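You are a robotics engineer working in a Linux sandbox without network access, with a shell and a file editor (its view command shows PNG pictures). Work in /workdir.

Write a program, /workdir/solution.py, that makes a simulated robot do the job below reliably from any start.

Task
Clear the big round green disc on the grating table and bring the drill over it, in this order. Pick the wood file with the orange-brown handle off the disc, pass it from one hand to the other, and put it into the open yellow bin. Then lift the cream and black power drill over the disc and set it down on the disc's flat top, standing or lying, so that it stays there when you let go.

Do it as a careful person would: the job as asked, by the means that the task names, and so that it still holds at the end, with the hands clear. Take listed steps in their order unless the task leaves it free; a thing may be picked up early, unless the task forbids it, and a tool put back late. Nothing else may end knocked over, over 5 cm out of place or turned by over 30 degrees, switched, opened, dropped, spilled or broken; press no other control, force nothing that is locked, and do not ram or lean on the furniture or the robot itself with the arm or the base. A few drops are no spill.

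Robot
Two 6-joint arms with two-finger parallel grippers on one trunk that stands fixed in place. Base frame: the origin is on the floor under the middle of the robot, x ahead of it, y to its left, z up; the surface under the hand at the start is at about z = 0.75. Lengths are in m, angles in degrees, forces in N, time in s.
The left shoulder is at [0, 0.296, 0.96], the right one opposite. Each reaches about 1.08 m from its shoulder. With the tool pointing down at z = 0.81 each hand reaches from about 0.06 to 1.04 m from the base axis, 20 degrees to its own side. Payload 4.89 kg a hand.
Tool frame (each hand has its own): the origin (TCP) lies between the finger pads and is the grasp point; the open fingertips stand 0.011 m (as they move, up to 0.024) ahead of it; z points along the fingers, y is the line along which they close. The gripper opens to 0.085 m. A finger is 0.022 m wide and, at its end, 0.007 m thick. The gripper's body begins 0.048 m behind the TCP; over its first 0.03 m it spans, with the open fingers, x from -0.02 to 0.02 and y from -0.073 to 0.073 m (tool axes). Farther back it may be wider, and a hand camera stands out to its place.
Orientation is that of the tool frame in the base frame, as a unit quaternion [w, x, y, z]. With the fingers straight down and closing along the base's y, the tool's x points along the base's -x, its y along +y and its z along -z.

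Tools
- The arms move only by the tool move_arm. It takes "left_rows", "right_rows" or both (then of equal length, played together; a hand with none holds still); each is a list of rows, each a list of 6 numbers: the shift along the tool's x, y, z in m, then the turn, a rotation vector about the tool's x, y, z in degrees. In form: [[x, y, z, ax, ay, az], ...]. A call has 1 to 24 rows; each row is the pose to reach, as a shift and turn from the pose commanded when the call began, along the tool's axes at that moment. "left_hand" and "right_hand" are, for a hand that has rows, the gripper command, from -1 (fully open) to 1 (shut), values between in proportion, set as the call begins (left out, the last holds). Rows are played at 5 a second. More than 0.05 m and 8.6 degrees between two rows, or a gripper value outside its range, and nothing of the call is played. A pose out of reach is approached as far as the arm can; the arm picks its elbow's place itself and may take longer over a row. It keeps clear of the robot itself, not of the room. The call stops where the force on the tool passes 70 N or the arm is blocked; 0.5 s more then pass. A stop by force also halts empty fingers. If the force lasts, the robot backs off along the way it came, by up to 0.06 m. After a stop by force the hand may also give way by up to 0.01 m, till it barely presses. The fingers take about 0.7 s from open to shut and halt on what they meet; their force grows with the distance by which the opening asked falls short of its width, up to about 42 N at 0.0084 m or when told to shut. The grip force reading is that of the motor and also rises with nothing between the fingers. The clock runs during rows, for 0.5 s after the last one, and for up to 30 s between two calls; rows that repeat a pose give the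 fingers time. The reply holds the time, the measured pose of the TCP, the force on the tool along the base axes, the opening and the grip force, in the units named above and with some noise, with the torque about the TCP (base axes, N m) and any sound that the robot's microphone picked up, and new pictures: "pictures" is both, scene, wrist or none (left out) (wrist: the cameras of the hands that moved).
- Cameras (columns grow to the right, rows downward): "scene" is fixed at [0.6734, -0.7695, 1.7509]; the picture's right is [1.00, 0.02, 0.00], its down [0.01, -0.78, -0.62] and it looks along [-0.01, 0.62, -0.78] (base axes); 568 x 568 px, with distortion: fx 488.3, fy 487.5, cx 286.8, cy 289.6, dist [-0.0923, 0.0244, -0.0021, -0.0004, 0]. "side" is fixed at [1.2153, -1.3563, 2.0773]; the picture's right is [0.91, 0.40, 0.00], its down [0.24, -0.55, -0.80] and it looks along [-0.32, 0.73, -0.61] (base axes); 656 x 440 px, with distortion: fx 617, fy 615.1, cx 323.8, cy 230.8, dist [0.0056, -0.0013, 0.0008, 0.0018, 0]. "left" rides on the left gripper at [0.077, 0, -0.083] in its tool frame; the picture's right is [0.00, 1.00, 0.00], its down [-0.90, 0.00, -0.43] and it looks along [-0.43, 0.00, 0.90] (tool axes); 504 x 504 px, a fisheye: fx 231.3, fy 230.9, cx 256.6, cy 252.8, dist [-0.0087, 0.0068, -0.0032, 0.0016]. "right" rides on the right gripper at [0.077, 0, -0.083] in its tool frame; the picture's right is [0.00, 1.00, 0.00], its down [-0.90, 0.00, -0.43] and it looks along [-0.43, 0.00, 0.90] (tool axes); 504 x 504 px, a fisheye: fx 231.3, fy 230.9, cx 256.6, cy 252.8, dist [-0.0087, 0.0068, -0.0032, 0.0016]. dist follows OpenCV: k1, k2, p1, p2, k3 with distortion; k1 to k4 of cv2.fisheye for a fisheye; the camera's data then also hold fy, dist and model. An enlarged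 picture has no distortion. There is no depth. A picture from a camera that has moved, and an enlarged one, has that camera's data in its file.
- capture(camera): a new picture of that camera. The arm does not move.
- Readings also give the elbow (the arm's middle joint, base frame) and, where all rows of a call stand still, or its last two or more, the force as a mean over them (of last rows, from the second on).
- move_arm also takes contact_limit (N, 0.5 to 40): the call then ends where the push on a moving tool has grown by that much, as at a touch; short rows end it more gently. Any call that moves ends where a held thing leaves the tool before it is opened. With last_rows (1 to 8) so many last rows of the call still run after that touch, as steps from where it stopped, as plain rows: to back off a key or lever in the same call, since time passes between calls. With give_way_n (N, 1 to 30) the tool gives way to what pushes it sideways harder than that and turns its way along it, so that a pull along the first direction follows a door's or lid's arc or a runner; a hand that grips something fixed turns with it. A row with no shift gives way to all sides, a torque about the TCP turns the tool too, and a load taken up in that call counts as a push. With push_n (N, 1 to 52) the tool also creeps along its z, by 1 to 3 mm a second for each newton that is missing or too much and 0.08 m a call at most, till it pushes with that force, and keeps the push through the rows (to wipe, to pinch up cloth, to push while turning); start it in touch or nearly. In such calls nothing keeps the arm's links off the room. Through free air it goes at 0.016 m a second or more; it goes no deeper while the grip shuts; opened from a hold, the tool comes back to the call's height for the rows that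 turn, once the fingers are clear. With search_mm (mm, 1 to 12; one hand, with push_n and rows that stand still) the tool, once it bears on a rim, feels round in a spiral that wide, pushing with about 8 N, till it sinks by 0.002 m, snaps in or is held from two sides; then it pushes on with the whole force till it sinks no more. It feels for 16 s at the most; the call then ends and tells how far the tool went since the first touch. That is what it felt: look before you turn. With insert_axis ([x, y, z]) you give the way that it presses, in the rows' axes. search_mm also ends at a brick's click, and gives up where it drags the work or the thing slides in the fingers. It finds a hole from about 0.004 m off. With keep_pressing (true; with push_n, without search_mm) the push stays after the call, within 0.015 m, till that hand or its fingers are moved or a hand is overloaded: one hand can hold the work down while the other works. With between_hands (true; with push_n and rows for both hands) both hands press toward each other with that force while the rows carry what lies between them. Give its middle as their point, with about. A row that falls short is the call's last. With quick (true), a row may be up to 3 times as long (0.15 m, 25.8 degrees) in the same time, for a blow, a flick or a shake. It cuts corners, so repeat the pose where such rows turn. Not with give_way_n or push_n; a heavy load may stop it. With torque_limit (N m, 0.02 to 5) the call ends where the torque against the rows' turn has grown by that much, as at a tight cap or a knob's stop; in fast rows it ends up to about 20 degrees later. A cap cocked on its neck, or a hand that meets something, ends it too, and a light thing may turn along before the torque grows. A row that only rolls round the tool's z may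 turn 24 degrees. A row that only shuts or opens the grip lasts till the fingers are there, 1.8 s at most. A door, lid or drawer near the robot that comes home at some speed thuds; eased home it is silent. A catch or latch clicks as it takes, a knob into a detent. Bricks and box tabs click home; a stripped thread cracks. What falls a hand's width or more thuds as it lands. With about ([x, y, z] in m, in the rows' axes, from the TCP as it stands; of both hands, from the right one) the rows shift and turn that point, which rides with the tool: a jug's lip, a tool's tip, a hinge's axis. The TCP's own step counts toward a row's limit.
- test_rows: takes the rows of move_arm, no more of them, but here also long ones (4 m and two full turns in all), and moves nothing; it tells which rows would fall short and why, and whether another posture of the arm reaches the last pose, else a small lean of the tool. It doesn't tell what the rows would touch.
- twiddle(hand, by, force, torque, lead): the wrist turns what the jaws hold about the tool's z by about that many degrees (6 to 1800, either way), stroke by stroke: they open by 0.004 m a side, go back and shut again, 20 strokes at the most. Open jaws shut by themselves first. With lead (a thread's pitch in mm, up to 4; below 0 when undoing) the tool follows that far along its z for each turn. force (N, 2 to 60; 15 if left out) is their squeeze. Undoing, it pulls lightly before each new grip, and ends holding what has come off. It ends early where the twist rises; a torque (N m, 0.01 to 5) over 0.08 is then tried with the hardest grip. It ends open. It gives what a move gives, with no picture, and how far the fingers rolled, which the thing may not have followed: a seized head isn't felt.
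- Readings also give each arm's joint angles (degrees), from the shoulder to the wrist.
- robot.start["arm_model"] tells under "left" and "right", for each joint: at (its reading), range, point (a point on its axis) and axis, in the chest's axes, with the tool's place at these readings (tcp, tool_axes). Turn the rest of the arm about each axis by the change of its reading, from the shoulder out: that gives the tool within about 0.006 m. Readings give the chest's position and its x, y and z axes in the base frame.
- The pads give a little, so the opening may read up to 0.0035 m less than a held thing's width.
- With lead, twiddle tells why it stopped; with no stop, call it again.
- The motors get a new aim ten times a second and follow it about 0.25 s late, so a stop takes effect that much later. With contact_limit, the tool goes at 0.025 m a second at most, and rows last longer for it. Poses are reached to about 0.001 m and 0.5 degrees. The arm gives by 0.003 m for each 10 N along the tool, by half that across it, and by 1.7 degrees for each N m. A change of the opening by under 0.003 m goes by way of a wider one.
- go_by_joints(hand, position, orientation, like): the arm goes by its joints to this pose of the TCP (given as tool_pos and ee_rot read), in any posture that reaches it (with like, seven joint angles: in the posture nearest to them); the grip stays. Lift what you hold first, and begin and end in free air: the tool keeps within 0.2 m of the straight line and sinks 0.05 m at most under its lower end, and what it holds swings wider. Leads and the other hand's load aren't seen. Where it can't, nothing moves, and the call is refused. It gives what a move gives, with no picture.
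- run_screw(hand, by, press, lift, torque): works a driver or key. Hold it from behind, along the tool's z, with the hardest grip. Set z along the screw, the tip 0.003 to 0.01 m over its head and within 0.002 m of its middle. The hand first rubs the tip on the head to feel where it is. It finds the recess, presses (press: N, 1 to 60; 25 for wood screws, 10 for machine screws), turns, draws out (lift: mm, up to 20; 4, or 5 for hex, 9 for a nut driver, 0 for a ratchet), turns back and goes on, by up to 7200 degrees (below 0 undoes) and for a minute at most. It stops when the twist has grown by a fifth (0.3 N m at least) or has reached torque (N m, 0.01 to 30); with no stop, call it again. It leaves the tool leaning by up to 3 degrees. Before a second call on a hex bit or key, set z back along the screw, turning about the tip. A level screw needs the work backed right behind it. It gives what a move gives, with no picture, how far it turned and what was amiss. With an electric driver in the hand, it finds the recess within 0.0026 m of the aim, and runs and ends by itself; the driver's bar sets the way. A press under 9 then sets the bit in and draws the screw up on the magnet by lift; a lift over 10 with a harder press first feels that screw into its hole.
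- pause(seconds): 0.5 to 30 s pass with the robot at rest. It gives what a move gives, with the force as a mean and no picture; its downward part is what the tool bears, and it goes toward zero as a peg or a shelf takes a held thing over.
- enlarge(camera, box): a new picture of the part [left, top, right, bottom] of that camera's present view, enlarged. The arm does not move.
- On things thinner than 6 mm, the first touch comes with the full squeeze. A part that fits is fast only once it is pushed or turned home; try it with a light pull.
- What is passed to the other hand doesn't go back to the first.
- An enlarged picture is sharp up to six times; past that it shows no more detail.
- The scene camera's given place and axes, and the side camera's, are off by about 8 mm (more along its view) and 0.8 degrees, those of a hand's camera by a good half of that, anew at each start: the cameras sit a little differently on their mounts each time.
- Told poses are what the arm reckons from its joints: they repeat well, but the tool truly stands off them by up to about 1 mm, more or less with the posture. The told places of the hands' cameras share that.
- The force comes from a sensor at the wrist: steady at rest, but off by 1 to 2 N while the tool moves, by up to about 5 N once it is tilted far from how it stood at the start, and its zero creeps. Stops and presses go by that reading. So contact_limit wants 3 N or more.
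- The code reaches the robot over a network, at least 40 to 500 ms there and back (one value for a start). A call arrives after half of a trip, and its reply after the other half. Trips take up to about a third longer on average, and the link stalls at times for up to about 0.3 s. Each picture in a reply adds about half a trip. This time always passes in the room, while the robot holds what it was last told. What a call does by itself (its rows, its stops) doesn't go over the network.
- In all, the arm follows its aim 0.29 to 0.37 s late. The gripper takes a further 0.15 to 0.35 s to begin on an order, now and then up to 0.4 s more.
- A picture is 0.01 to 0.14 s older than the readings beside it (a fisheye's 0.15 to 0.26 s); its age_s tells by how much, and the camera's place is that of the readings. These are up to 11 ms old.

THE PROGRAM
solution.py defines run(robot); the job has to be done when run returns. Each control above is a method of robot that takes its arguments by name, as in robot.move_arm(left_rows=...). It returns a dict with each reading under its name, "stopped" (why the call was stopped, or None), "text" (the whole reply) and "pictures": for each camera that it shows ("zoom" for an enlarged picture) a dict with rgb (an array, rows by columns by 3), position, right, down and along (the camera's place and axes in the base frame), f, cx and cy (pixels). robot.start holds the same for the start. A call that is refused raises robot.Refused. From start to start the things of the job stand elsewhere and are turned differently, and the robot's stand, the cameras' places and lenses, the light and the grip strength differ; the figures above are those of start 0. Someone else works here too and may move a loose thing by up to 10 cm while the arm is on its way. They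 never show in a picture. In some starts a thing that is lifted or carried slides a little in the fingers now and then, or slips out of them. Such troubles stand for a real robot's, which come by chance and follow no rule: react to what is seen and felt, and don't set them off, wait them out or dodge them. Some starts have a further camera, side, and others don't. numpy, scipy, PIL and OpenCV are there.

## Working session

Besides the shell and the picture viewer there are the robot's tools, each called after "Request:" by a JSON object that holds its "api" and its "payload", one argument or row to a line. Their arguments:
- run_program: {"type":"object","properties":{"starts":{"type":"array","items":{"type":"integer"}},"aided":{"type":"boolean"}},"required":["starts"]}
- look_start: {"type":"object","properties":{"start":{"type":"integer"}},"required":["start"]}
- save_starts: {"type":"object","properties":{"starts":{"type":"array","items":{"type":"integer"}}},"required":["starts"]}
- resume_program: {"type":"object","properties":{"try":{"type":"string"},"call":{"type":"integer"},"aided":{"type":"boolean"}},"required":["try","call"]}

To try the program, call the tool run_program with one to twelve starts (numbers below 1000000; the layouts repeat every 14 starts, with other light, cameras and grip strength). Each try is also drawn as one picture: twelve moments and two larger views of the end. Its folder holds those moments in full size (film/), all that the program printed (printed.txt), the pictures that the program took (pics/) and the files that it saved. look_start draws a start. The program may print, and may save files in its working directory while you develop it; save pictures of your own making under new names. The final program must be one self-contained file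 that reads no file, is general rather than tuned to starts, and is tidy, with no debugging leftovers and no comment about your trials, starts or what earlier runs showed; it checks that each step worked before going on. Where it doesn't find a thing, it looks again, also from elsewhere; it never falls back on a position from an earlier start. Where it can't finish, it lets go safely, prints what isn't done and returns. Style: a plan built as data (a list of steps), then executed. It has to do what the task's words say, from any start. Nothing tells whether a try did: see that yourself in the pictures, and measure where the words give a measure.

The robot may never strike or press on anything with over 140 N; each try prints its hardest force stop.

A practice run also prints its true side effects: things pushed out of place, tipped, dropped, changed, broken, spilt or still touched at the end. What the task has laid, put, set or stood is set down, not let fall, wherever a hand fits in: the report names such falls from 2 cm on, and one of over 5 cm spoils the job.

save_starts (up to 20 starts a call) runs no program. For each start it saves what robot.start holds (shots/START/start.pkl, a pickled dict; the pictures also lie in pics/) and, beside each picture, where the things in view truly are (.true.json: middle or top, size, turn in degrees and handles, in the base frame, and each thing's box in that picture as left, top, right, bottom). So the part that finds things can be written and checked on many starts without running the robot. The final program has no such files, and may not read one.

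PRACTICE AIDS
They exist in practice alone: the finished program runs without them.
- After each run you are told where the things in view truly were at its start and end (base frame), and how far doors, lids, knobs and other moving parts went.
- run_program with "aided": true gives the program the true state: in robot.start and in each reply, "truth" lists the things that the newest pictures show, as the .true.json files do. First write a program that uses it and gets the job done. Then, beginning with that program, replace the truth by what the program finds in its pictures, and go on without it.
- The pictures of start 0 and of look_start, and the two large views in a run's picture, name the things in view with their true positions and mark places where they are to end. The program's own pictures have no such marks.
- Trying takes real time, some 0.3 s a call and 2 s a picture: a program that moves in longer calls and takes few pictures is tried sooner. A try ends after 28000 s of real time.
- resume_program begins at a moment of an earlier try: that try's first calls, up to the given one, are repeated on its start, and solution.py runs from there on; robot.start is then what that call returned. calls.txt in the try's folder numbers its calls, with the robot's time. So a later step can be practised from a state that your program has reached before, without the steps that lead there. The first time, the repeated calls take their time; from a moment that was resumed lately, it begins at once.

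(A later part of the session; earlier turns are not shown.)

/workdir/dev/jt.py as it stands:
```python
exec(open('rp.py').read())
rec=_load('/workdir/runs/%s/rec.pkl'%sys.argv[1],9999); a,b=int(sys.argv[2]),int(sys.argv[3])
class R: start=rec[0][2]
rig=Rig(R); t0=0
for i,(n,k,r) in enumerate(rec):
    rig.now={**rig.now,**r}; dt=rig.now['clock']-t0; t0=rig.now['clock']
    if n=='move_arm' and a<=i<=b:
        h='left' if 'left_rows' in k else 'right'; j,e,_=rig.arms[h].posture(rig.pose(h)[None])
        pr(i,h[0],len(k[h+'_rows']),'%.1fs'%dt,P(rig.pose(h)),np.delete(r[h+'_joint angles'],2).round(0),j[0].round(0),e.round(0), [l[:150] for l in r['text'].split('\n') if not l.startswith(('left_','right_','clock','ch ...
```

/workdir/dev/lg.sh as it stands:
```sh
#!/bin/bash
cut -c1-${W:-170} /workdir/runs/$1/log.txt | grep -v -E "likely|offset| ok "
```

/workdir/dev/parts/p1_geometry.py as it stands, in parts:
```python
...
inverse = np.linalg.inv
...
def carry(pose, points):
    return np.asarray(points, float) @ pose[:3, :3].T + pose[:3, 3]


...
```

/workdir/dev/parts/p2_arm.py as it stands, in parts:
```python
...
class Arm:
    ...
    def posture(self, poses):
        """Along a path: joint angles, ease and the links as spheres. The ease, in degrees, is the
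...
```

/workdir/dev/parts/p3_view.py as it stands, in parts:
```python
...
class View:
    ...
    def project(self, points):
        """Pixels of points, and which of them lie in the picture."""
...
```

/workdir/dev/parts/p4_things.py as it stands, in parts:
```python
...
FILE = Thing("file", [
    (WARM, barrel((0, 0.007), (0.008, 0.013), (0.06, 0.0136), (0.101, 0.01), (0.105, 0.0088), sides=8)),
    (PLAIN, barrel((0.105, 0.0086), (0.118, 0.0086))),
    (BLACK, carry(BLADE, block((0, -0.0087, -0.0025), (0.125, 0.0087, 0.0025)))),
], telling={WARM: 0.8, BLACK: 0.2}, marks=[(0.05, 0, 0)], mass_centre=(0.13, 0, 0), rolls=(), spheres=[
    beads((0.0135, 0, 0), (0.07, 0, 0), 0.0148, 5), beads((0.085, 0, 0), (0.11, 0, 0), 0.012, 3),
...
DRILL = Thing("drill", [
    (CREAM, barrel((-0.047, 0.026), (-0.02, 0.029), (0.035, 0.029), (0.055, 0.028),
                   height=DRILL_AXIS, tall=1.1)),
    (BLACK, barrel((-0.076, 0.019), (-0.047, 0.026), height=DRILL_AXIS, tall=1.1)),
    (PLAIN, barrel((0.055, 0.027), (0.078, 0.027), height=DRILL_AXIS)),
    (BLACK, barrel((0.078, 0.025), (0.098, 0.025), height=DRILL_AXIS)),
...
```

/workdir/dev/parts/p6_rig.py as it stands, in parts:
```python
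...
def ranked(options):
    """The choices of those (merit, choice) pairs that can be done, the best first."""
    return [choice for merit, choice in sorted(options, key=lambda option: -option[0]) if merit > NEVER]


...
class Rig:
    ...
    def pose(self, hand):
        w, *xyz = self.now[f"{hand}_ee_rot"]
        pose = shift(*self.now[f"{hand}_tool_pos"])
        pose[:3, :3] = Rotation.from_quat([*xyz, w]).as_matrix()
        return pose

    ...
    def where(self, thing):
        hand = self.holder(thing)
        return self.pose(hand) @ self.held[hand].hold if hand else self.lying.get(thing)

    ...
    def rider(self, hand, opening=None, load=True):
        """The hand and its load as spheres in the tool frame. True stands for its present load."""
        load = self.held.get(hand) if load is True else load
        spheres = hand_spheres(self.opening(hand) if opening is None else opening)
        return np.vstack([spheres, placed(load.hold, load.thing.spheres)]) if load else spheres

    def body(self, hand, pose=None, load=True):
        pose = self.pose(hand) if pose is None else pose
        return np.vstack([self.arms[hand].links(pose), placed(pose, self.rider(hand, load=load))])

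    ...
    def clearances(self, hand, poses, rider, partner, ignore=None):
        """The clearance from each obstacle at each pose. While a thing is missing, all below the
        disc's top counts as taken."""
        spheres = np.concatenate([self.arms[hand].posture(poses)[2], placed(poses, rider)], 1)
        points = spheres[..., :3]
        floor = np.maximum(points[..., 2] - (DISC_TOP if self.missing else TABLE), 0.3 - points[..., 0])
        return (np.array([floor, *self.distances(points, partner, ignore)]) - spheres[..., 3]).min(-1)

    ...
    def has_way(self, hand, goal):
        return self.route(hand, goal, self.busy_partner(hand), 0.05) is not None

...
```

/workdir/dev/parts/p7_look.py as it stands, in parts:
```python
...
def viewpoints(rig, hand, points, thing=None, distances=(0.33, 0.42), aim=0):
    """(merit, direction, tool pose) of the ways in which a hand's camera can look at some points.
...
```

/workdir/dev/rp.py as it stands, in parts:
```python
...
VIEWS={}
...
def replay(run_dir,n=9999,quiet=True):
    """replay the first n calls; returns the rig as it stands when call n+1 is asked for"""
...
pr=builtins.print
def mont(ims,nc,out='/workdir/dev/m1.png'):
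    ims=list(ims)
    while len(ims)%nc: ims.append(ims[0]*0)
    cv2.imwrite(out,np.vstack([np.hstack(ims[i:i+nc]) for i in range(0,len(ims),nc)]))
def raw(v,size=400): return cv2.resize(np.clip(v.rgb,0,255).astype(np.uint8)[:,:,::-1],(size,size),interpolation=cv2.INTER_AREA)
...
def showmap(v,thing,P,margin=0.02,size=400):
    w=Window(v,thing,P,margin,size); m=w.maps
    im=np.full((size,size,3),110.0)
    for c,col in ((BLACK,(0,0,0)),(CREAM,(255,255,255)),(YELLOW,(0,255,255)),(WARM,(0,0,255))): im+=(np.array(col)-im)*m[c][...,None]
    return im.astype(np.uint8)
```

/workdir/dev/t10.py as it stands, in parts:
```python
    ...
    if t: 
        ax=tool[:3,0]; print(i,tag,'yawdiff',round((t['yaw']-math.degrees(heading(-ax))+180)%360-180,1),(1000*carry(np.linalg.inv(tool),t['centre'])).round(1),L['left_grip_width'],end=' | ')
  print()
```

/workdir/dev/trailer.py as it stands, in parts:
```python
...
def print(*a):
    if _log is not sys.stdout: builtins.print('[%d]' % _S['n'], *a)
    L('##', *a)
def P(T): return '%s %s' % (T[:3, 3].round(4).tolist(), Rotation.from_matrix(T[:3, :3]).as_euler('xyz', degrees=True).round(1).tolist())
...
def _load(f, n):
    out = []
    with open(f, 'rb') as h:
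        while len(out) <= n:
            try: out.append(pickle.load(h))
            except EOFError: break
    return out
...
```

Request:
{"api": "run_program", "payload": {
  "starts": [42,45,46,49,53,55],
  "aided": true
}}

```text
start 42: the program ran to its end; ended at 315 s after 97 calls; force stops 0; side effects: wood file was dropped, not set down; wood file was let fall 33 cm into its place; picture: runs/014_start42/film.png
truly, at the start (base frame, m): wood file middle [0.855, -0.33, 1.012], turned 89.0 degrees; parts bin middle [0.598, 0.239, 0.812], turned -24.0 degrees; power drill middle [0.888, 0.058, 0.888], turned 180.0 degrees; green disc top top [0.714, -0.406, 0.997], turned 0.0 degrees; drill chuck middle [0.763, 0.058, 0.948], turned to 0.0 degrees (shut 0.0, open 360.0); drill torque collar middle [0.801, 0.058, 0.948], turned to 240.0 degrees (shut 0.0, open 240.0)
truly, at the end (base frame, m): wood file middle [0.719, 0.043, 0.762], turned 74.0 degrees; parts bin middle [0.598, 0.239, 0.812], turned -24.0 degrees; power drill middle [0.888, 0.058, 0.888], turned 180.0 degrees; green disc top top [0.714, -0.406, 0.997], turned 0.0 degrees; battery release button middle [0.81, 0.058, 0.787], turned to -0.0 degrees (shut 0.0, open 12.0); drill battery middle [0.87, 0.058, 0.776], turned 180.0 degrees; drill chuck middle [0.763, 0.058, 0.948], turned to 0.0 degrees (shut 0.0, open 360.0); drill trigger middle [0.857, 0.058, 0.897], slid to -0.0 (shut 0.0, open 0.009); drill torque collar middle [0.801, 0.058, 0.948], turned to 240.0 degrees (shut 0.0, open 240.0); drill direction switch middle [0.878, 0.053, 0.915], slid to 0.005 (shut -0.005, open 0.005); drill speed switch middle [0.872, 0.058, 0.982], slid to 0.0 (shut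 0.0, open 0.012)
truly, parts that move: drill chuck turns from 0 (shut) to 360 (open) degrees: 0 at the start, 0 to 0 on the way, 0 at the end; drill torque collar turns from 0 (shut) to 240 (open) degrees: 240 at the start, 240 to 240 on the way, 240 at the end; drill speed switch slides from 0 (shut) to 12 (open) mm: 0 at the start, 0 to 0 on the way, 0 at the end; drill trigger slides from 0 (shut) to 9 (open) mm: -0 at the start, -0 to -0 on the way, -0 at the end; drill direction switch slides from -5 (shut) to 5 (open) mm: 5 at the start, 5 to 5 on the way, 5 at the end; battery release button turns from 0 (shut) to 12 (open) degrees: -0 at the start, -0 to -0 on the way, -0 at the end
[60] Setback in 'put the file into the bin': the file slipped out of the left hand
[82] Setback in 'pick up the file': the file is not where it was
[85] Setback in 'find the bin, the file and the drill': the left hand can't make way
[87] Setback in 'find the bin, the file and the drill': the left hand can't make way
[89] Setback in 'find the bin, the file and the drill': the left hand can't make way
[91] Setback in 'find the bin, the file and the drill': the left hand can't make way
[93] Setback in 'find the bin, the file and the drill': the left hand can't make way
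[95] Setback in 'find the bin, the file and the drill': the left hand can't make way
[96] While letting go: the left hand can't make way
[96] Not done: find the bin, the file and the drill; make room over the bin; pick up the file; pass the file; put the file into the bin; set the drill on the disc; take the hands away

start 45: the program ran to its end; ended at 485 s after 198 calls; force stops 0; side effects: none; picture: runs/014_start45/film.png
truly, at the start (base frame, m): wood file middle [0.625, -0.285, 1.012], turned 75.0 degrees; parts bin middle [0.845, 0.272, 0.812], turned 111.0 degrees; power drill middle [0.888, 0.058, 0.888], turned 180.0 degrees; green disc top top [0.714, -0.406, 0.997], turned 0.0 degrees; drill chuck middle [0.763, 0.058, 0.948], turned to 0.0 degrees (shut 0.0, open 360.0); drill torque collar middle [0.801, 0.058, 0.948], turned to 240.0 degrees (shut 0.0, open 240.0)
truly, at the end (base frame, m): wood file middle [0.708, -0.257, 1.013], turned -114.0 degrees; parts bin middle [0.848, 0.268, 0.812], turned 115.0 degrees; power drill middle [0.888, 0.058, 0.888], turned 180.0 degrees; green disc top top [0.714, -0.406, 0.997], turned 0.0 degrees
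truly, parts that move: drill chuck turns from 0 (shut) to 360 (open) degrees: 0 at the start, 0 to 0 on the way, 0 at the end; drill torque collar turns from 0 (shut) to 240 (open) degrees: 240 at the start, 240 to 240 on the way, 240 at the end; drill speed switch slides from 0 (shut) to 12 (open) mm: 0 at the start, 0 to 0 on the way, 0 at the end; drill trigger slides from 0 (shut) to 9 (open) mm: -0 at the start, -0 to -0 on the way, -0 at the end; drill direction switch slides from -5 (shut) to 5 (open) mm: 5 at the start, 5 to 5 on the way, 5 at the end; battery release button turns from 0 (shut) to 12 (open) degrees: -0 at the start, -0 to -0 on the way, -0 at the end
[61] Setback in 'put the file into the bin': the file slipped out of the left hand
[89] Setback in 'pick up the file': the left hand missed the file
[112] Setback in 'put the file into the bin': there is no way to bring the file into the bin
[121] Setback in 'pick up the file': the left hand missed the file
[138] Setback in 'pick up the file': the left hand missed the file
[155] Setback in 'pick up the file': the left hand missed the file
[172] Setback in 'pick up the file': the left hand missed the file
[189] Setback in 'pick up the file': the left hand missed the file
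[197] Not done: pick up the file; pass the file; put the file into the bin; set the drill on the disc; take the hands away

start 46: the program ran to its end; ended at 140 s after 68 calls; force stops 0; side effects: none; picture: runs/014_start46/film.png
truly, at the start (base frame, m): wood file middle [0.638, -0.351, 1.012], turned 172.0 degrees; parts bin middle [0.564, 0.249, 0.812], turned -175.0 degrees; power drill middle [0.888, 0.058, 0.888], turned 180.0 degrees; green disc top top [0.714, -0.406, 0.997], turned 0.0 degrees
truly, at the end (base frame, m): wood file middle [0.619, -0.07, 0.762], turned -177.0 degrees; parts bin middle [0.564, 0.249, 0.812], turned -175.0 degrees; power drill middle [0.888, 0.058, 0.888], turned 180.0 degrees; green disc top top [0.714, -0.406, 0.997], turned 0.0 degrees
truly, parts that move: drill chuck turns from 0 (shut) to 360 (open) degrees: 0 at the start, 0 to 0 on the way, 0 at the end; drill torque collar turns from 0 (shut) to 240 (open) degrees: 240 at the start, 240 to 240 on the way, 240 at the end; drill speed switch slides from 0 (shut) to 12 (open) mm: 0 at the start, 0 to 0 on the way, 0 at the end; drill trigger slides from 0 (shut) to 9 (open) mm: -0 at the start, -0 to -0 on the way, -0 at the end; drill direction switch slides from -5 (shut) to 5 (open) mm: 5 at the start, 5 to 5 on the way, 5 at the end; battery release button turns from 0 (shut) to 12 (open) degrees: -0 at the start, -0 to -0 on the way, -0 at the end
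[60] Setback in 'put the file into the bin': the file slipped out of the left hand
[65] Setback in 'pick up the file': there is no way to grip the file
[65] Setback in 'pick up the file': there is no way to grip the file
[65] Setback in 'pick up the file': there is no way to grip the file
[65] Setback in 'pick up the file': there is no way to grip the file
[65] Setback in 'pick up the file': there is no way to grip the file
[65] Setback in 'pick up the file': there is no way to grip the file
[67] Not done: pick up the file; pass the file; put the file into the bin; set the drill on the disc; take the hands away

start 49: the program ran to its end; ended at 274 s after 116 calls; force stops 0; side effects: none; picture: runs/014_start49/film.png
truly, at the start (base frame, m): wood file middle [0.85, -0.334, 1.012], turned 83.0 degrees; parts bin middle [0.69, 0.39, 0.812], turned -120.0 degrees; power drill middle [0.938, 0.108, 0.888], turned 180.0 degrees; green disc top top [0.764, -0.356, 0.997], turned 0.0 degrees
truly, at the end (base frame, m): wood file middle [0.688, 0.383, 0.763], turned -63.0 degrees; parts bin middle [0.691, 0.385, 0.812], turned -122.0 degrees; power drill middle [0.778, -0.379, 1.136], turned 135.0 degrees; green disc top top [0.764, -0.356, 0.997], turned 0.0 degrees; drill chuck middle [0.69, -0.29, 1.195], turned to 0.0 degrees (shut 0.0, open 360.0); drill torque collar middle [0.717, -0.317, 1.195], turned to 240.0 degrees (shut 0.0, open 240.0); drill speed switch middle [0.767, -0.367, 1.229], slid to -0.0 (shut 0.0, open 0.012); drill trigger middle [0.756, -0.356, 1.145], slid to -0.0 (shut 0.0, open 0.009); battery release button middle [0.723, -0.323, 1.034], turned to -0.0 degrees (shut 0.0, open 12.0); drill battery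 middle [0.765, -0.366, 1.023], turned 135.0 degrees
truly, parts that move: drill chuck turns from 0 (shut) to 360 (open) degrees: 0 at the start, 0 to 0 on the way, 0 at the end; drill torque collar turns from 0 (shut) to 240 (open) degrees: 240 at the start, 240 to 240 on the way, 240 at the end; drill speed switch slides from 0 (shut) to 12 (open) mm: 0 at the start, 0 to 0 on the way, -0 at the end; drill trigger slides from 0 (shut) to 9 (open) mm: -0 at the start, -0 to -0 on the way, -0 at the end; drill direction switch slides from -5 (shut) to 5 (open) mm: 5 at the start, 5 to 5 on the way, 5 at the end; battery release button turns from 0 (shut) to 12 (open) degrees: -0 at the start, -0 to -0 on the way, -0 at the end
[60] Setback in 'put the file into the bin': the file slipped out of the left hand
[101] Setback in 'set the drill on the disc': there is no way to look at the drill
[115] Done: the file is in the bin and the drill is on the disc.

start 53: the program ran to its end; ended at 254 s after 118 calls; force stops 0; side effects: none; picture: runs/014_start53/film.png
truly, at the start (base frame, m): wood file middle [0.742, -0.276, 1.012], turned -137.0 degrees; parts bin middle [0.649, 0.353, 0.812], turned 105.0 degrees; power drill middle [0.888, 0.058, 0.888], turned 180.0 degrees; green disc top top [0.714, -0.406, 0.997], turned 0.0 degrees
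truly, at the end (base frame, m): wood file middle [0.636, 0.365, 0.765], turned 52.0 degrees; parts bin middle [0.638, 0.36, 0.812], turned 110.0 degrees; power drill middle [0.726, -0.423, 1.136], turned 135.0 degrees; green disc top top [0.714, -0.406, 0.997], turned 0.0 degrees; drill chuck middle [0.638, -0.334, 1.195], turned to -0.0 degrees (shut 0.0, open 360.0); drill torque collar middle [0.665, -0.361, 1.195], turned to 240.0 degrees (shut 0.0, open 240.0); drill speed switch middle [0.715, -0.411, 1.229], slid to 0.0 (shut 0.0, open 0.012); drill direction switch middle [0.716, -0.419, 1.163], slid to 0.005 (shut -0.005, open 0.005); drill trigger middle [0.704, -0.4, 1.145], slid to -0.0 (shut 0.0, open 0.009); battery release button middle [0.671, -0.367, 1.034], turned to -0.0 degrees (shut 0.0, open 12.0); drill battery middle [0.713, -0.41, 1.023], turned 135.0 degrees
truly, parts that move: drill chuck turns from 0 (shut) to 360 (open) degrees: 0 at the start, 0 to 0 on the way, -0 at the end; drill torque collar turns from 0 (shut) to 240 (open) degrees: 240 at the start, 240 to 240 on the way, 240 at the end; drill speed switch slides from 0 (shut) to 12 (open) mm: 0 at the start, 0 to 0 on the way, 0 at the end; drill trigger slides from 0 (shut) to 9 (open) mm: -0 at the start, -0 to -0 on the way, -0 at the end; drill direction switch slides from -5 (shut) to 5 (open) mm: 5 at the start, 5 to 5 on the way, 5 at the end; battery release button turns from 0 (shut) to 12 (open) degrees: -0 at the start, -0 to -0 on the way, -0 at the end
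[60] Setback in 'put the file into the bin': the file slipped out of the left hand
[117] Done: the file is in the bin and the drill is on the disc.

start 55: the program ran to its end; ended at 12 s after 5 calls; force stops 0; side effects: none; picture: runs/014_start55/film.png
truly, at the start (base frame, m): wood file middle [0.758, -0.288, 1.012], turned 175.0 degrees; parts bin middle [0.795, 0.375, 0.812], turned 63.0 degrees; power drill middle [0.888, 0.158, 0.888], turned 180.0 degrees; green disc top top [0.714, -0.306, 0.997], turned 0.0 degrees
truly, at the end (base frame, m): wood file middle [0.758, -0.288, 1.012], turned 175.0 degrees; parts bin middle [0.795, 0.375, 0.812], turned 63.0 degrees; power drill middle [0.888, 0.158, 0.888], turned 180.0 degrees; green disc top top [0.714, -0.306, 0.997], turned 0.0 degrees
truly, parts that move: drill chuck turns from 0 (shut) to 360 (open) degrees: 0 at the start, 0 to 0 on the way, 0 at the end; drill torque collar turns from 0 (shut) to 240 (open) degrees: 240 at the start, 240 to 240 on the way, 240 at the end; drill speed switch slides from 0 (shut) to 12 (open) mm: 0 at the start, 0 to 0 on the way, 0 at the end; drill direction switch slides from -5 (shut) to 5 (open) mm: 5 at the start, 5 to 5 on the way, 5 at the end; drill trigger slides from 0 (shut) to 9 (open) mm: -0 at the start, -0 to -0 on the way, -0 at the end
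[4] Setback in 'check the hands' cameras': the right hand has no clear way
[4] Setback in 'check the hands' cameras': the right hand has no clear way
[4] Setback in 'check the hands' cameras': the right hand has no clear way
[4] Setback in 'check the hands' cameras': the right hand has no clear way
[4] Setback in 'check the hands' cameras': the right hand has no clear way
[4] Setback in 'check the hands' cameras': the right hand has no clear way
[4] While letting go: the right hand can't make way
[5] Not done: check the hands' cameras; find the bin, the file and the drill; make room over the bin; pick up the file; pass the file; put the file into the bin; set the drill on the disc; take the hands away
```

```bash
cd /workdir; for s in 42 46 49 53; do echo == $s; W=190 dev/lg.sh 014_start$s | sed -n '/into the bin/,$p' | grep -v "recheck drill" | head -14; done; cd dev; python3 jt.py 014_start55 0 5 | cut -c1-170; python3 - <<'E'
import pickle
r=pickle.load(open('/workdir/runs/014_start55/rec.pkl','rb'))[2]; print(r['left_tool_pos'],r['right_tool_pos'])
E
```

```text
== 42
[55 101] STEP put the file into the bin
[58 113]   DROP file [0.5846, -0.0676, 1.1307] [75.8, 18.5, 74.9]
[59 113]   >> ['heard: thud, thud'] [([-0.2, -0.4, -0.3], 0.0851)]
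[60 120] ## Setback in 'put the file into the bin': the file slipped out of the left hand
[60 120] STEP find the bin, the file and the drill
[65 134]  two sides ['0.69', '0.67', '0.57', '0.18', '0.15', '0.12'] 1.00 [1.3199, -0.1905, 0.7941] [15.5, 14.4, 66.7]
[74 150]  two sides ['0.78', '0.78', '0.78', '0.77', '0.67', '0.67', '0.65', '0.61', '0.27', '0.19'] 0.95 [0.6808, -0.0698, 0.764] [0.0, 0.4, 71.8]
[74 150]  found file [0.719, 0.047, 0.763] truth [0.719, 0.043, 0.762] 74.0 114 [0.735, 0.788]
[74 150] STEP pick up the file
[76 157]  recheck file agr 0.83 shown 1.00 moved 5.5 [0.6813, -0.0707, 0.764] [0.0, 0.4, 70.7]
[79 163]  recheck file agr 0.72 shown 1.00 moved 7.8 [0.6792, -0.0779, 0.764] [0.0, 0.4, 71.2]
[80 163]   >> ['stopped in row 5 (left hand): the force on the tool changed by as much as was asked; the c'] [([1.7, -0.7, 0.6], 0.0551)]
[82 167]  recheck file agr 0.39 shown 1.00 moved 29.6 [0.6759, -0.1056, 0.764] [-0.0, 0.4, 70.0]
[82 167] ## Setback in 'pick up the file': the file is not where it was
== 46
[56 101] STEP put the file into the bin
[58 109]   DROP file [0.6598, 0.2569, 1.0778] [-91.9, 0.2, -125.6]
[60 117] ## Setback in 'put the file into the bin': the file slipped out of the left hand
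[60 117] STEP find the bin, the file and the drill
[65 128]  two sides ['0.79', '0.79', '0.77', '0.77', '0.77', '0.80', '0.80', '0.77', '0.76', '0.62'] 1.00 [0.7377, -0.0644, 0.764] [0.0, 0.4, -178.9]
[65 128]  found file [0.615, -0.067, 0.763] truth [0.619, -0.07, 0.762] -177.0 111 [0.736, 0.787]
[65 128] STEP pick up the file
[65 128] ## Setback in 'pick up the file': there is no way to grip the file
[65 128] STEP pick up the file
[65 128] ## Setback in 'pick up the file': there is no way to grip the file
[65 128] STEP pick up the file
[65 128] ## Setback in 'pick up the file': there is no way to grip the file
[65 128] STEP pick up the file
[65 128] ## Setback in 'pick up the file': there is no way to grip the file
== 49
[55 108] STEP put the file into the bin
[58 121]   DROP file [0.5478, 0.2537, 1.0785] [88.4, 0.6, 5.4]
[59 121]   >> ['heard: thud'] [([0.4, -0.4, -0.2], 0.0852)]
[60 130] ## Setback in 'put the file into the bin': the file slipped out of the left hand
[60 130] STEP find the bin, the file and the drill
[65 139]  two sides ['0.86', '0.86', '0.86', '0.86', '0.87', '0.86', '0.86', '0.72', '0.77', '0.64'] 1.00 [0.6376, 0.22, 0.764] [0.0, 0.4, -1.5]
[65 139]  found file [0.76, 0.217, 0.763] truth [0.759, 0.218, 0.759] -1.0 148 [0.727, 0.791]
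[65 139] STEP pick up the file
[67 145]  recheck file agr 0.92 shown 1.00 moved 3.5 [0.6376, 0.2198, 0.764] [0.0, 0.4, -0.6]
[70 152]  recheck file agr 0.94 shown 0.98 moved 1.3 [0.6364, 0.2194, 0.764] [0.0, 0.4, -0.7]
[71 152]   >> ['stopped in row 5 (left hand): the force on the tool changed by as much as was asked; the c'] [([1.2, 0.8, 2.3], 0.0552)]
[73 156]  recheck file agr 0.93 shown 0.94 moved 0.6 [0.6363, 0.22, 0.764] [0.0, 0.4, -1.0]
[76 162]  hold left file agr 0.90 [0.1345, 0.0, 0.0318] [180.0, 7.5, 180.0] w 0.0175
[76 162] STEP put the file into the bin
== 53
[56 95] STEP put the file into the bin
[58 103]   DROP file [0.7597, 0.4087, 1.0868] [-81.2, 7.5, -135.1]
[59 103]   >> ['heard: thud'] [([-0.6, 0.4, 0.0], 0.0851)]
[60 112] ## Setback in 'put the file into the bin': the file slipped out of the left hand
[60 112] STEP find the bin, the file and the drill
[65 122]  two sides ['0.72', '0.71', '0.69', '0.54', '0.54', '0.53', '0.53', '0.40'] 1.00 [0.6074, 0.4117, 0.7554] [-1.1, -30.0, -103.8]
[65 122]  found file [0.582, 0.309, 0.817] truth [0.576, 0.313, 0.833] -109.0 143 [0.748, 0.918]
[65 122] STEP take the file up again if it sticks out
[67 129]  recheck file agr 0.74 shown 1.00 moved 7.2 [0.6002, 0.4111, 0.7554] [-1.1, -30.0, -103.8]
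[70 135]  recheck file agr 0.74 shown 0.87 moved 10.9 [0.5986, 0.4133, 0.7554] [-1.1, -30.0, -100.4]
[73 139]  recheck file agr 0.78 shown 0.59 moved 13.7 [0.5853, 0.4151, 0.7554] [-1.1, -30.0, -96.7]
[76 144]  hold left file agr 0.64 [-0.1401, 0.0, 0.0335] [180.0, 5.4, 0.0] w 0.0181
[76 144] STEP put the file into the bin
[80 164]  recheck bin agr 0.94 shown 0.57 moved 24.3 [0.6377, 0.3588, 0.75] [0.0, 0.0, 109.0]
3 l 10 4.2s [0.6206, 0.2, 1.2703] [-180.0, -0.1, 179.9] [ 8. 17. 51. 68. 90.  8.] [ 9. 17. 51. 68. 90.  8.] [49.] ["left joints allow a turn about the tool's z of: [180.0
5 l 15 8.1s [0.4188, 0.4991, 1.2488] [-179.9, 0.0, 179.9] [-34. -18.  89.  71.  90. -34.] [-34. -18.  89.  71.  90. -34.] [28.] ["left joints allow a turn about the tool'
[0.3484, 0.1711, 1.3276] [0.2672, -0.5387, 1.3175]
```

```bash
cd /workdir; W=190 dev/lg.sh 014_start45 | sed -n '/DROP/,$p' | head -44
```

```text
[59 126]   DROP file [0.9052, 0.3612, 1.0865] [100.7, 8.1, -119.8]
[60 126]   >> ['heard: thud'] [([0.1, -0.4, -0.3], 0.0851)]
[61 135] ## Setback in 'put the file into the bin': the file slipped out of the left hand
[61 135] STEP find the bin, the file and the drill
[66 147]  two sides ['0.64', '0.63', '0.62', '0.62', '0.48', '0.52', '0.44', '0.44', '0.44', '0.41'] 1.00 [0.8522, 0.2895, 0.7638] [-6.2, -53.5, -138.7]
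[74 160]  two sides ['0.64', '0.61', '0.49', '0.54', '0.48', '0.43', '0.43', '0.10'] 1.00 [0.836, 0.2376, 0.7688] [1.9, -56.9, 107.6]
[78 168]  two sides ['0.74', '0.65', '0.64', '0.70', '0.64', '0.64', '0.64', '0.57'] 1.00 [0.8513, 0.2984, 0.7538] [-9.9, -52.4, -122.0]
[78 168]  found file [0.812, 0.235, 0.851] truth [0.81, 0.23, 0.828] -118.0 133 [0.745, 0.91]
[78 168] STEP pick up the file
[80 174]  recheck file agr 0.82 shown 1.00 moved 21.6 [0.8536, 0.3167, 0.7538] [-9.9, -52.4, -115.3]
[83 181]  recheck file agr 0.81 shown 0.99 moved 4.7 [0.8555, 0.3165, 0.7538] [-9.9, -52.4, -117.6]
[86 186]  recheck file agr 0.81 shown 0.94 moved 2.4 [0.8548, 0.3166, 0.7538] [-9.9, -52.4, -116.5]
[89 195] ## Setback in 'pick up the file': the left hand missed the file
[89 195] STEP find the bin, the file and the drill
[95 213]  two sides ['0.74', '0.62', '0.62', '0.67', '0.60', '0.54', '0.54'] 1.00 [0.8583, 0.3096, 0.7444] [3.7, -40.9, -119.6]
[95 213]  found file [0.813, 0.229, 0.825] truth [0.81, 0.23, 0.828] -118.0 133 [0.745, 0.91]
[95 213] STEP take the file up again if it sticks out
[97 220]  recheck file agr 0.88 shown 1.00 moved 6.0 [0.8536, 0.3131, 0.7444] [3.7, -40.9, -118.1]
[100 227]  recheck file agr 0.89 shown 0.99 moved 1.9 [0.855, 0.3119, 0.7444] [3.7, -40.9, -119.1]
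[101 227]   >> ['stopped in row 4 (left hand): the force on the tool changed by as much as was asked; the c'] [([-0.2, 0.4, 0.0], 0.0553)]
[103 231]  recheck file agr 0.91 shown 0.95 moved 3.2 [0.8579, 0.3133, 0.7444] [3.7, -40.9, -119.1]
[106 236]  hold left file agr 0.92 [0.1297, -0.0076, 0.0471] [89.2, 11.4, 175.8] w 0.0052
[106 236] STEP put the file into the bin
[109 254]   >> ['stopped in row 6 (left hand): the force on the tool changed by as much as was asked; the c'] [([0.5, -1.3, -0.2], 0.0052)]
[112 263]  recheck file agr 0.95 shown 1.00 moved 6.7 [0.7561, -0.1458, 1.0118] [-57.7, 0.2, -114.0]
[112 263] ## Setback in 'put the file into the bin': there is no way to bring the file into the bin
[112 263] STEP pick up the file
[114 266]  recheck file agr 0.96 shown 1.00 moved 0.7 [0.7565, -0.1456, 1.0118] [-57.7, 0.2, -114.2]
[117 272]  recheck file agr 0.95 shown 1.00 moved 1.1 [0.7575, -0.1455, 1.0118] [-57.7, 0.2, -114.5]
[118 272]   >> ['stopped in row 4 (left hand): the force on the tool changed by as much as was asked; the c'] [([0.9, -1.2, 0.9], 0.0547)]
[120 276]  recheck file agr 0.96 shown 1.00 moved 0.7 [0.7569, -0.1458, 1.0118] [-57.7, 0.2, -114.4]
[121 279] ## Setback in 'pick up the file': the left hand missed the file
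[121 279] STEP find the bin, the file and the drill
[128 299]  two sides ['0.83', '0.83', '0.82', '0.82', '0.83', '0.82', '0.73', '0.67', '0.42', '0.00'] 1.00 [0.76, -0.1452, 1.011] [0.0, 0.4, -113.7]
[128 299]  found file [0.711, -0.257, 1.01] truth [0.708, -0.257, 1.013] -114.0 49 [0.991, 1.034]
[128 299] STEP pick up the file
[131 311]  recheck file agr 0.87 shown 1.00 moved 4.7 [0.7568, -0.146, 1.011] [0.0, 0.4, -114.0]
[134 317]  recheck file agr 0.83 shown 0.92 moved 0.9 [0.7573, -0.1453, 1.011] [0.0, 0.4, -114.0]
[135 317]   >> ['stopped in row 4 (left hand): the force on the tool changed by as much as was asked; the c'] [([0.5, -0.5, 1.1], 0.0547)]
[137 321]  recheck file agr 0.83 shown 0.77 moved 1.3 [0.7565, -0.1459, 1.011] [0.0, 0.4, -113.6]
[138 324] ## Setback in 'pick up the file': the left hand missed the file
[138 324] STEP find the bin, the file and the drill
[145 344]  two sides ['0.82', '0.82', '0.82', '0.82', '0.83', '0.82', '0.82', '0.67', '0.64', '0.00'] 1.00 [0.7595, -0.1452, 1.011] [0.0, 0.4, -113.2]
[145 344]  found file [0.711, -0.258, 1.01] truth [0.708, -0.257, 1.013] -114.0 49 [0.991, 1.034]
```

```bash
cd /workdir/dev; cat > t34.py <<'E'
exec(open('rp.py').read())
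rig=replay('014_start55',4); pr(rig.arms['right'].base, rig.arms['right'].posture(rig.pose('right')[None])[:2], P(rig.pose('right')))
xs=[]
for f in glob.glob('/workdir/shots/*/start.pkl')+glob.glob('/workdir/runs/01*/rec.pkl'):
    s=pickle.load(open(f,'rb')); s=s[2] if isinstance(s,tuple) else s
    xs.append(s['left_tool_pos']+s['right_tool_pos'])
xs=np.array(xs); pr(xs.min(0),xs.max(0))
ims=[]
rig=replay('014_start42',84)
for k in (76,79,82): v=VIEWS[k]; ims+=[raw(v,330),showmap(v,FILE,VIEWS[79].lying[FILE],0.03,330)]
pr(P(rig.pose('left')),rig.arms['left'].posture(rig.pose('left')[None])[:2],rig.clearances('left',rig.pose('left')[None],rig.rider('left'),rig.body('right')).T)
rig=replay('014_start45',121)
for k in (117,120): v=VIEWS[k]; ims+=[raw(v,330)]
pr(P(VIEWS[120].tools['left']),P(inverse(VIEWS[120].lying[FILE])@VIEWS[120].tools['left']), [r['left_grip_width'] for n,k,r in _load('/workdir/runs/014_start45/rec.pkl',123)[119:] if 'left_grip_width' in r])
rig=replay('014_start49',101); pr(P(rig.pose('left')),rig.arms['left'].posture(rig.pose('left')[None])[:2],P(rig.pose('right')))
mont(ims,4)
E
python3 t34.py; W=190 ./lg.sh 014_start49 | sed -n '/set the drill/,$p' | head
```

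```text
[ 0.06 -0.42  0.96] (array([[-63.971, -30.442,  83.807,  53.   ,  89.95 , -63.968]]), array([-2.443])) [0.2673, -0.5387, 1.3175] [179.7, -0.1, -180.0]
[ 0.348  0.052  1.198  0.267 -0.669  1.199] [ 0.468  0.183  1.328  0.529 -0.164  1.327]
[0.7269, 0.0608, 0.7767] [179.6, 29.8, 70.7] (array([[   8.817,   49.652,   77.896,  122.065,   60.618, -101.814]]), array([35.617])) [[-0.235  0.038  0.015  0.09   0.114]]
[0.6873, -0.2632, 1.0342] [151.9, 0.1, 65.8] [0.1362, -0.0274, -0.0006] [94.2, 0.4, 179.9] [0.0547, 0.0547, 0.0848, 0.0848]
[0.7094, 0.3651, 0.9866] [-177.0, -9.2, 119.6] (array([[ -4.4  ,  27.03 ,  78.036,  98.432,  97.016, -64.127]]), array([57.986])) [0.7487, -0.3494, 1.1981] [179.9, -35.8, -44.0]
[89 196] STEP set the drill on the disc
[92 206]  recheck drill agr 0.84 shown 1.00 moved 7.7 [0.936, 0.11, 0.75] [0.0, 0.0, -179.6]
[94 210]  recheck drill agr 0.84 shown 0.90 moved 2.6 [0.9364, 0.1104, 0.75] [0.0, 0.0, -178.5]
[96 213]  recheck drill agr 0.84 shown 0.82 moved 4.7 [0.937, 0.1088, 0.75] [0.0, 0.0, 179.3]
[101 229]   >> ['stopped in row 6 (right hand): the force on the tool changed by as much as was asked; the '] [([-1.2, 0.8, -11.4], 0.0583)]
[101 233] ## Setback in 'set the drill on the disc': there is no way to look at the drill
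[101 233] STEP set the drill on the disc
[103 237]   >> ['stopped in row 6 (right hand): the force on the tool changed by as much as was asked; the '] [([-0.7, 0.7, -14.3], 0.0583)]
[106 246]  hold right drill agr 0.80 [-0.0797, 0.0, 0.1892] [-180.0, 34.8, -180.0] w 0.0583
[111 257]  recheck drill agr 0.83 shown 1.00 moved 2.5 [0.7797, -0.3769, 0.997] [0.0, 0.0, 135.8]
```

View /workdir/dev/m1.png

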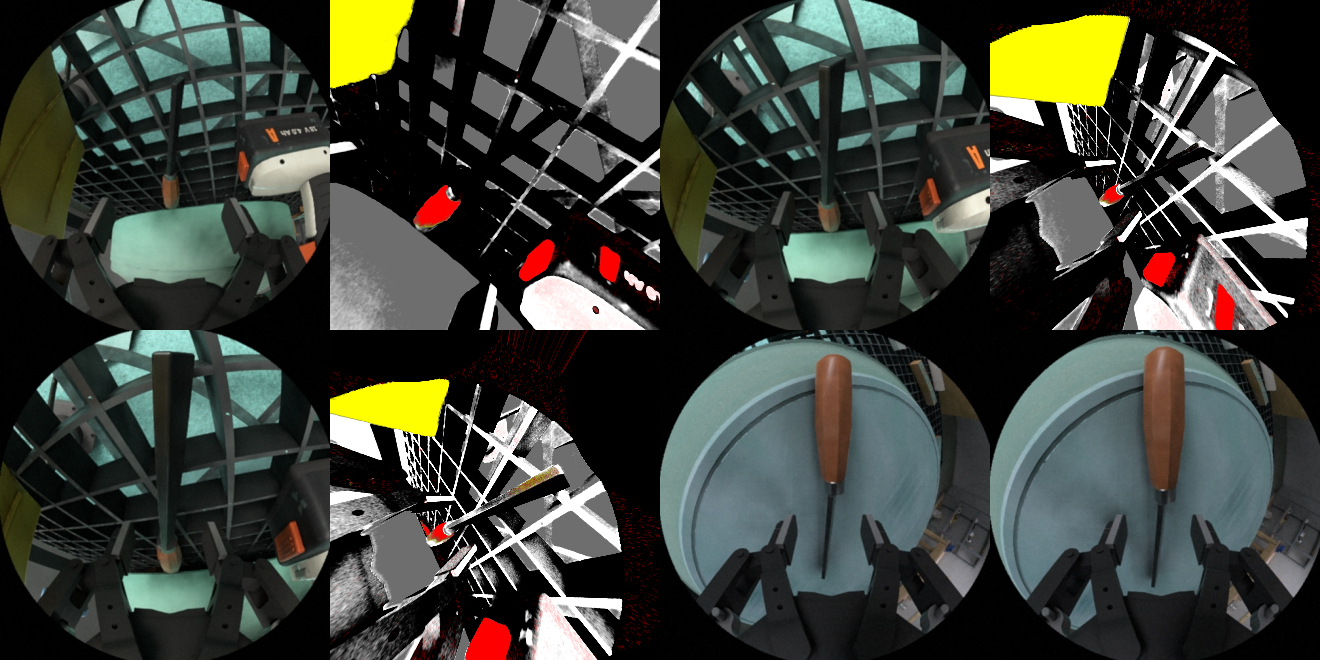

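```bash
cd /workdir/dev; cat > t35.py <<'E'
exec(open('rp.py').read())
rig=replay('014_start49',101)
thing=DRILL; across=rig.pose('right')[:3,1]; pts=carry(rig.where(DRILL),DRILL.middles)
o=ranked((m+50*abs(w@across),v) for m,w,v in viewpoints(rig,'left',pts,DRILL)); pr(len(o),[rig.has_way('left',v) for v in o[:8]], rig.missing, list(rig.held))
for v in o[:3]: pr(P(v),rig.arms['left'].posture(v[None])[:2])
pr(P(rig.pose('right')), rig.arms['right'].posture(rig.pose('right')[None])[:2])
rig=replay('014_start46',65); ims=[]
for k in sorted(VIEWS)[-2:]+[sorted(VIEWS)[1]]:
    v=VIEWS[k]; im=raw(v,1008).copy()
    for r,z,c in ((0.325,0.75,(0,0,255)),(0.345,0.75,(255,0,0)),(0.325,0.93,(0,0,255)),(0.325,0.84,(0,255,255))):
        a=np.radians(np.arange(0,360,3)); p,ins=v.project(np.c_[0.714+r*np.cos(a),-0.406+r*np.sin(a),0*a+z])
        for q in p[ins]*1008/v.rgb.shape[0]: cv2.circle(im,tuple(q.astype(int)),2,c,-1)
    ims.append(cv2.resize(im,(660,660),interpolation=cv2.INTER_AREA))
mont(ims[:2],2)
E
python3 t35.py
```

```text
0 [] set() ['right']
[0.7487, -0.3494, 1.1981] [179.9, -35.8, -44.0] (array([[   3.436,   15.661,   77.078,  118.7  ,  115.627, -138.492]]), array([36.508]))
```

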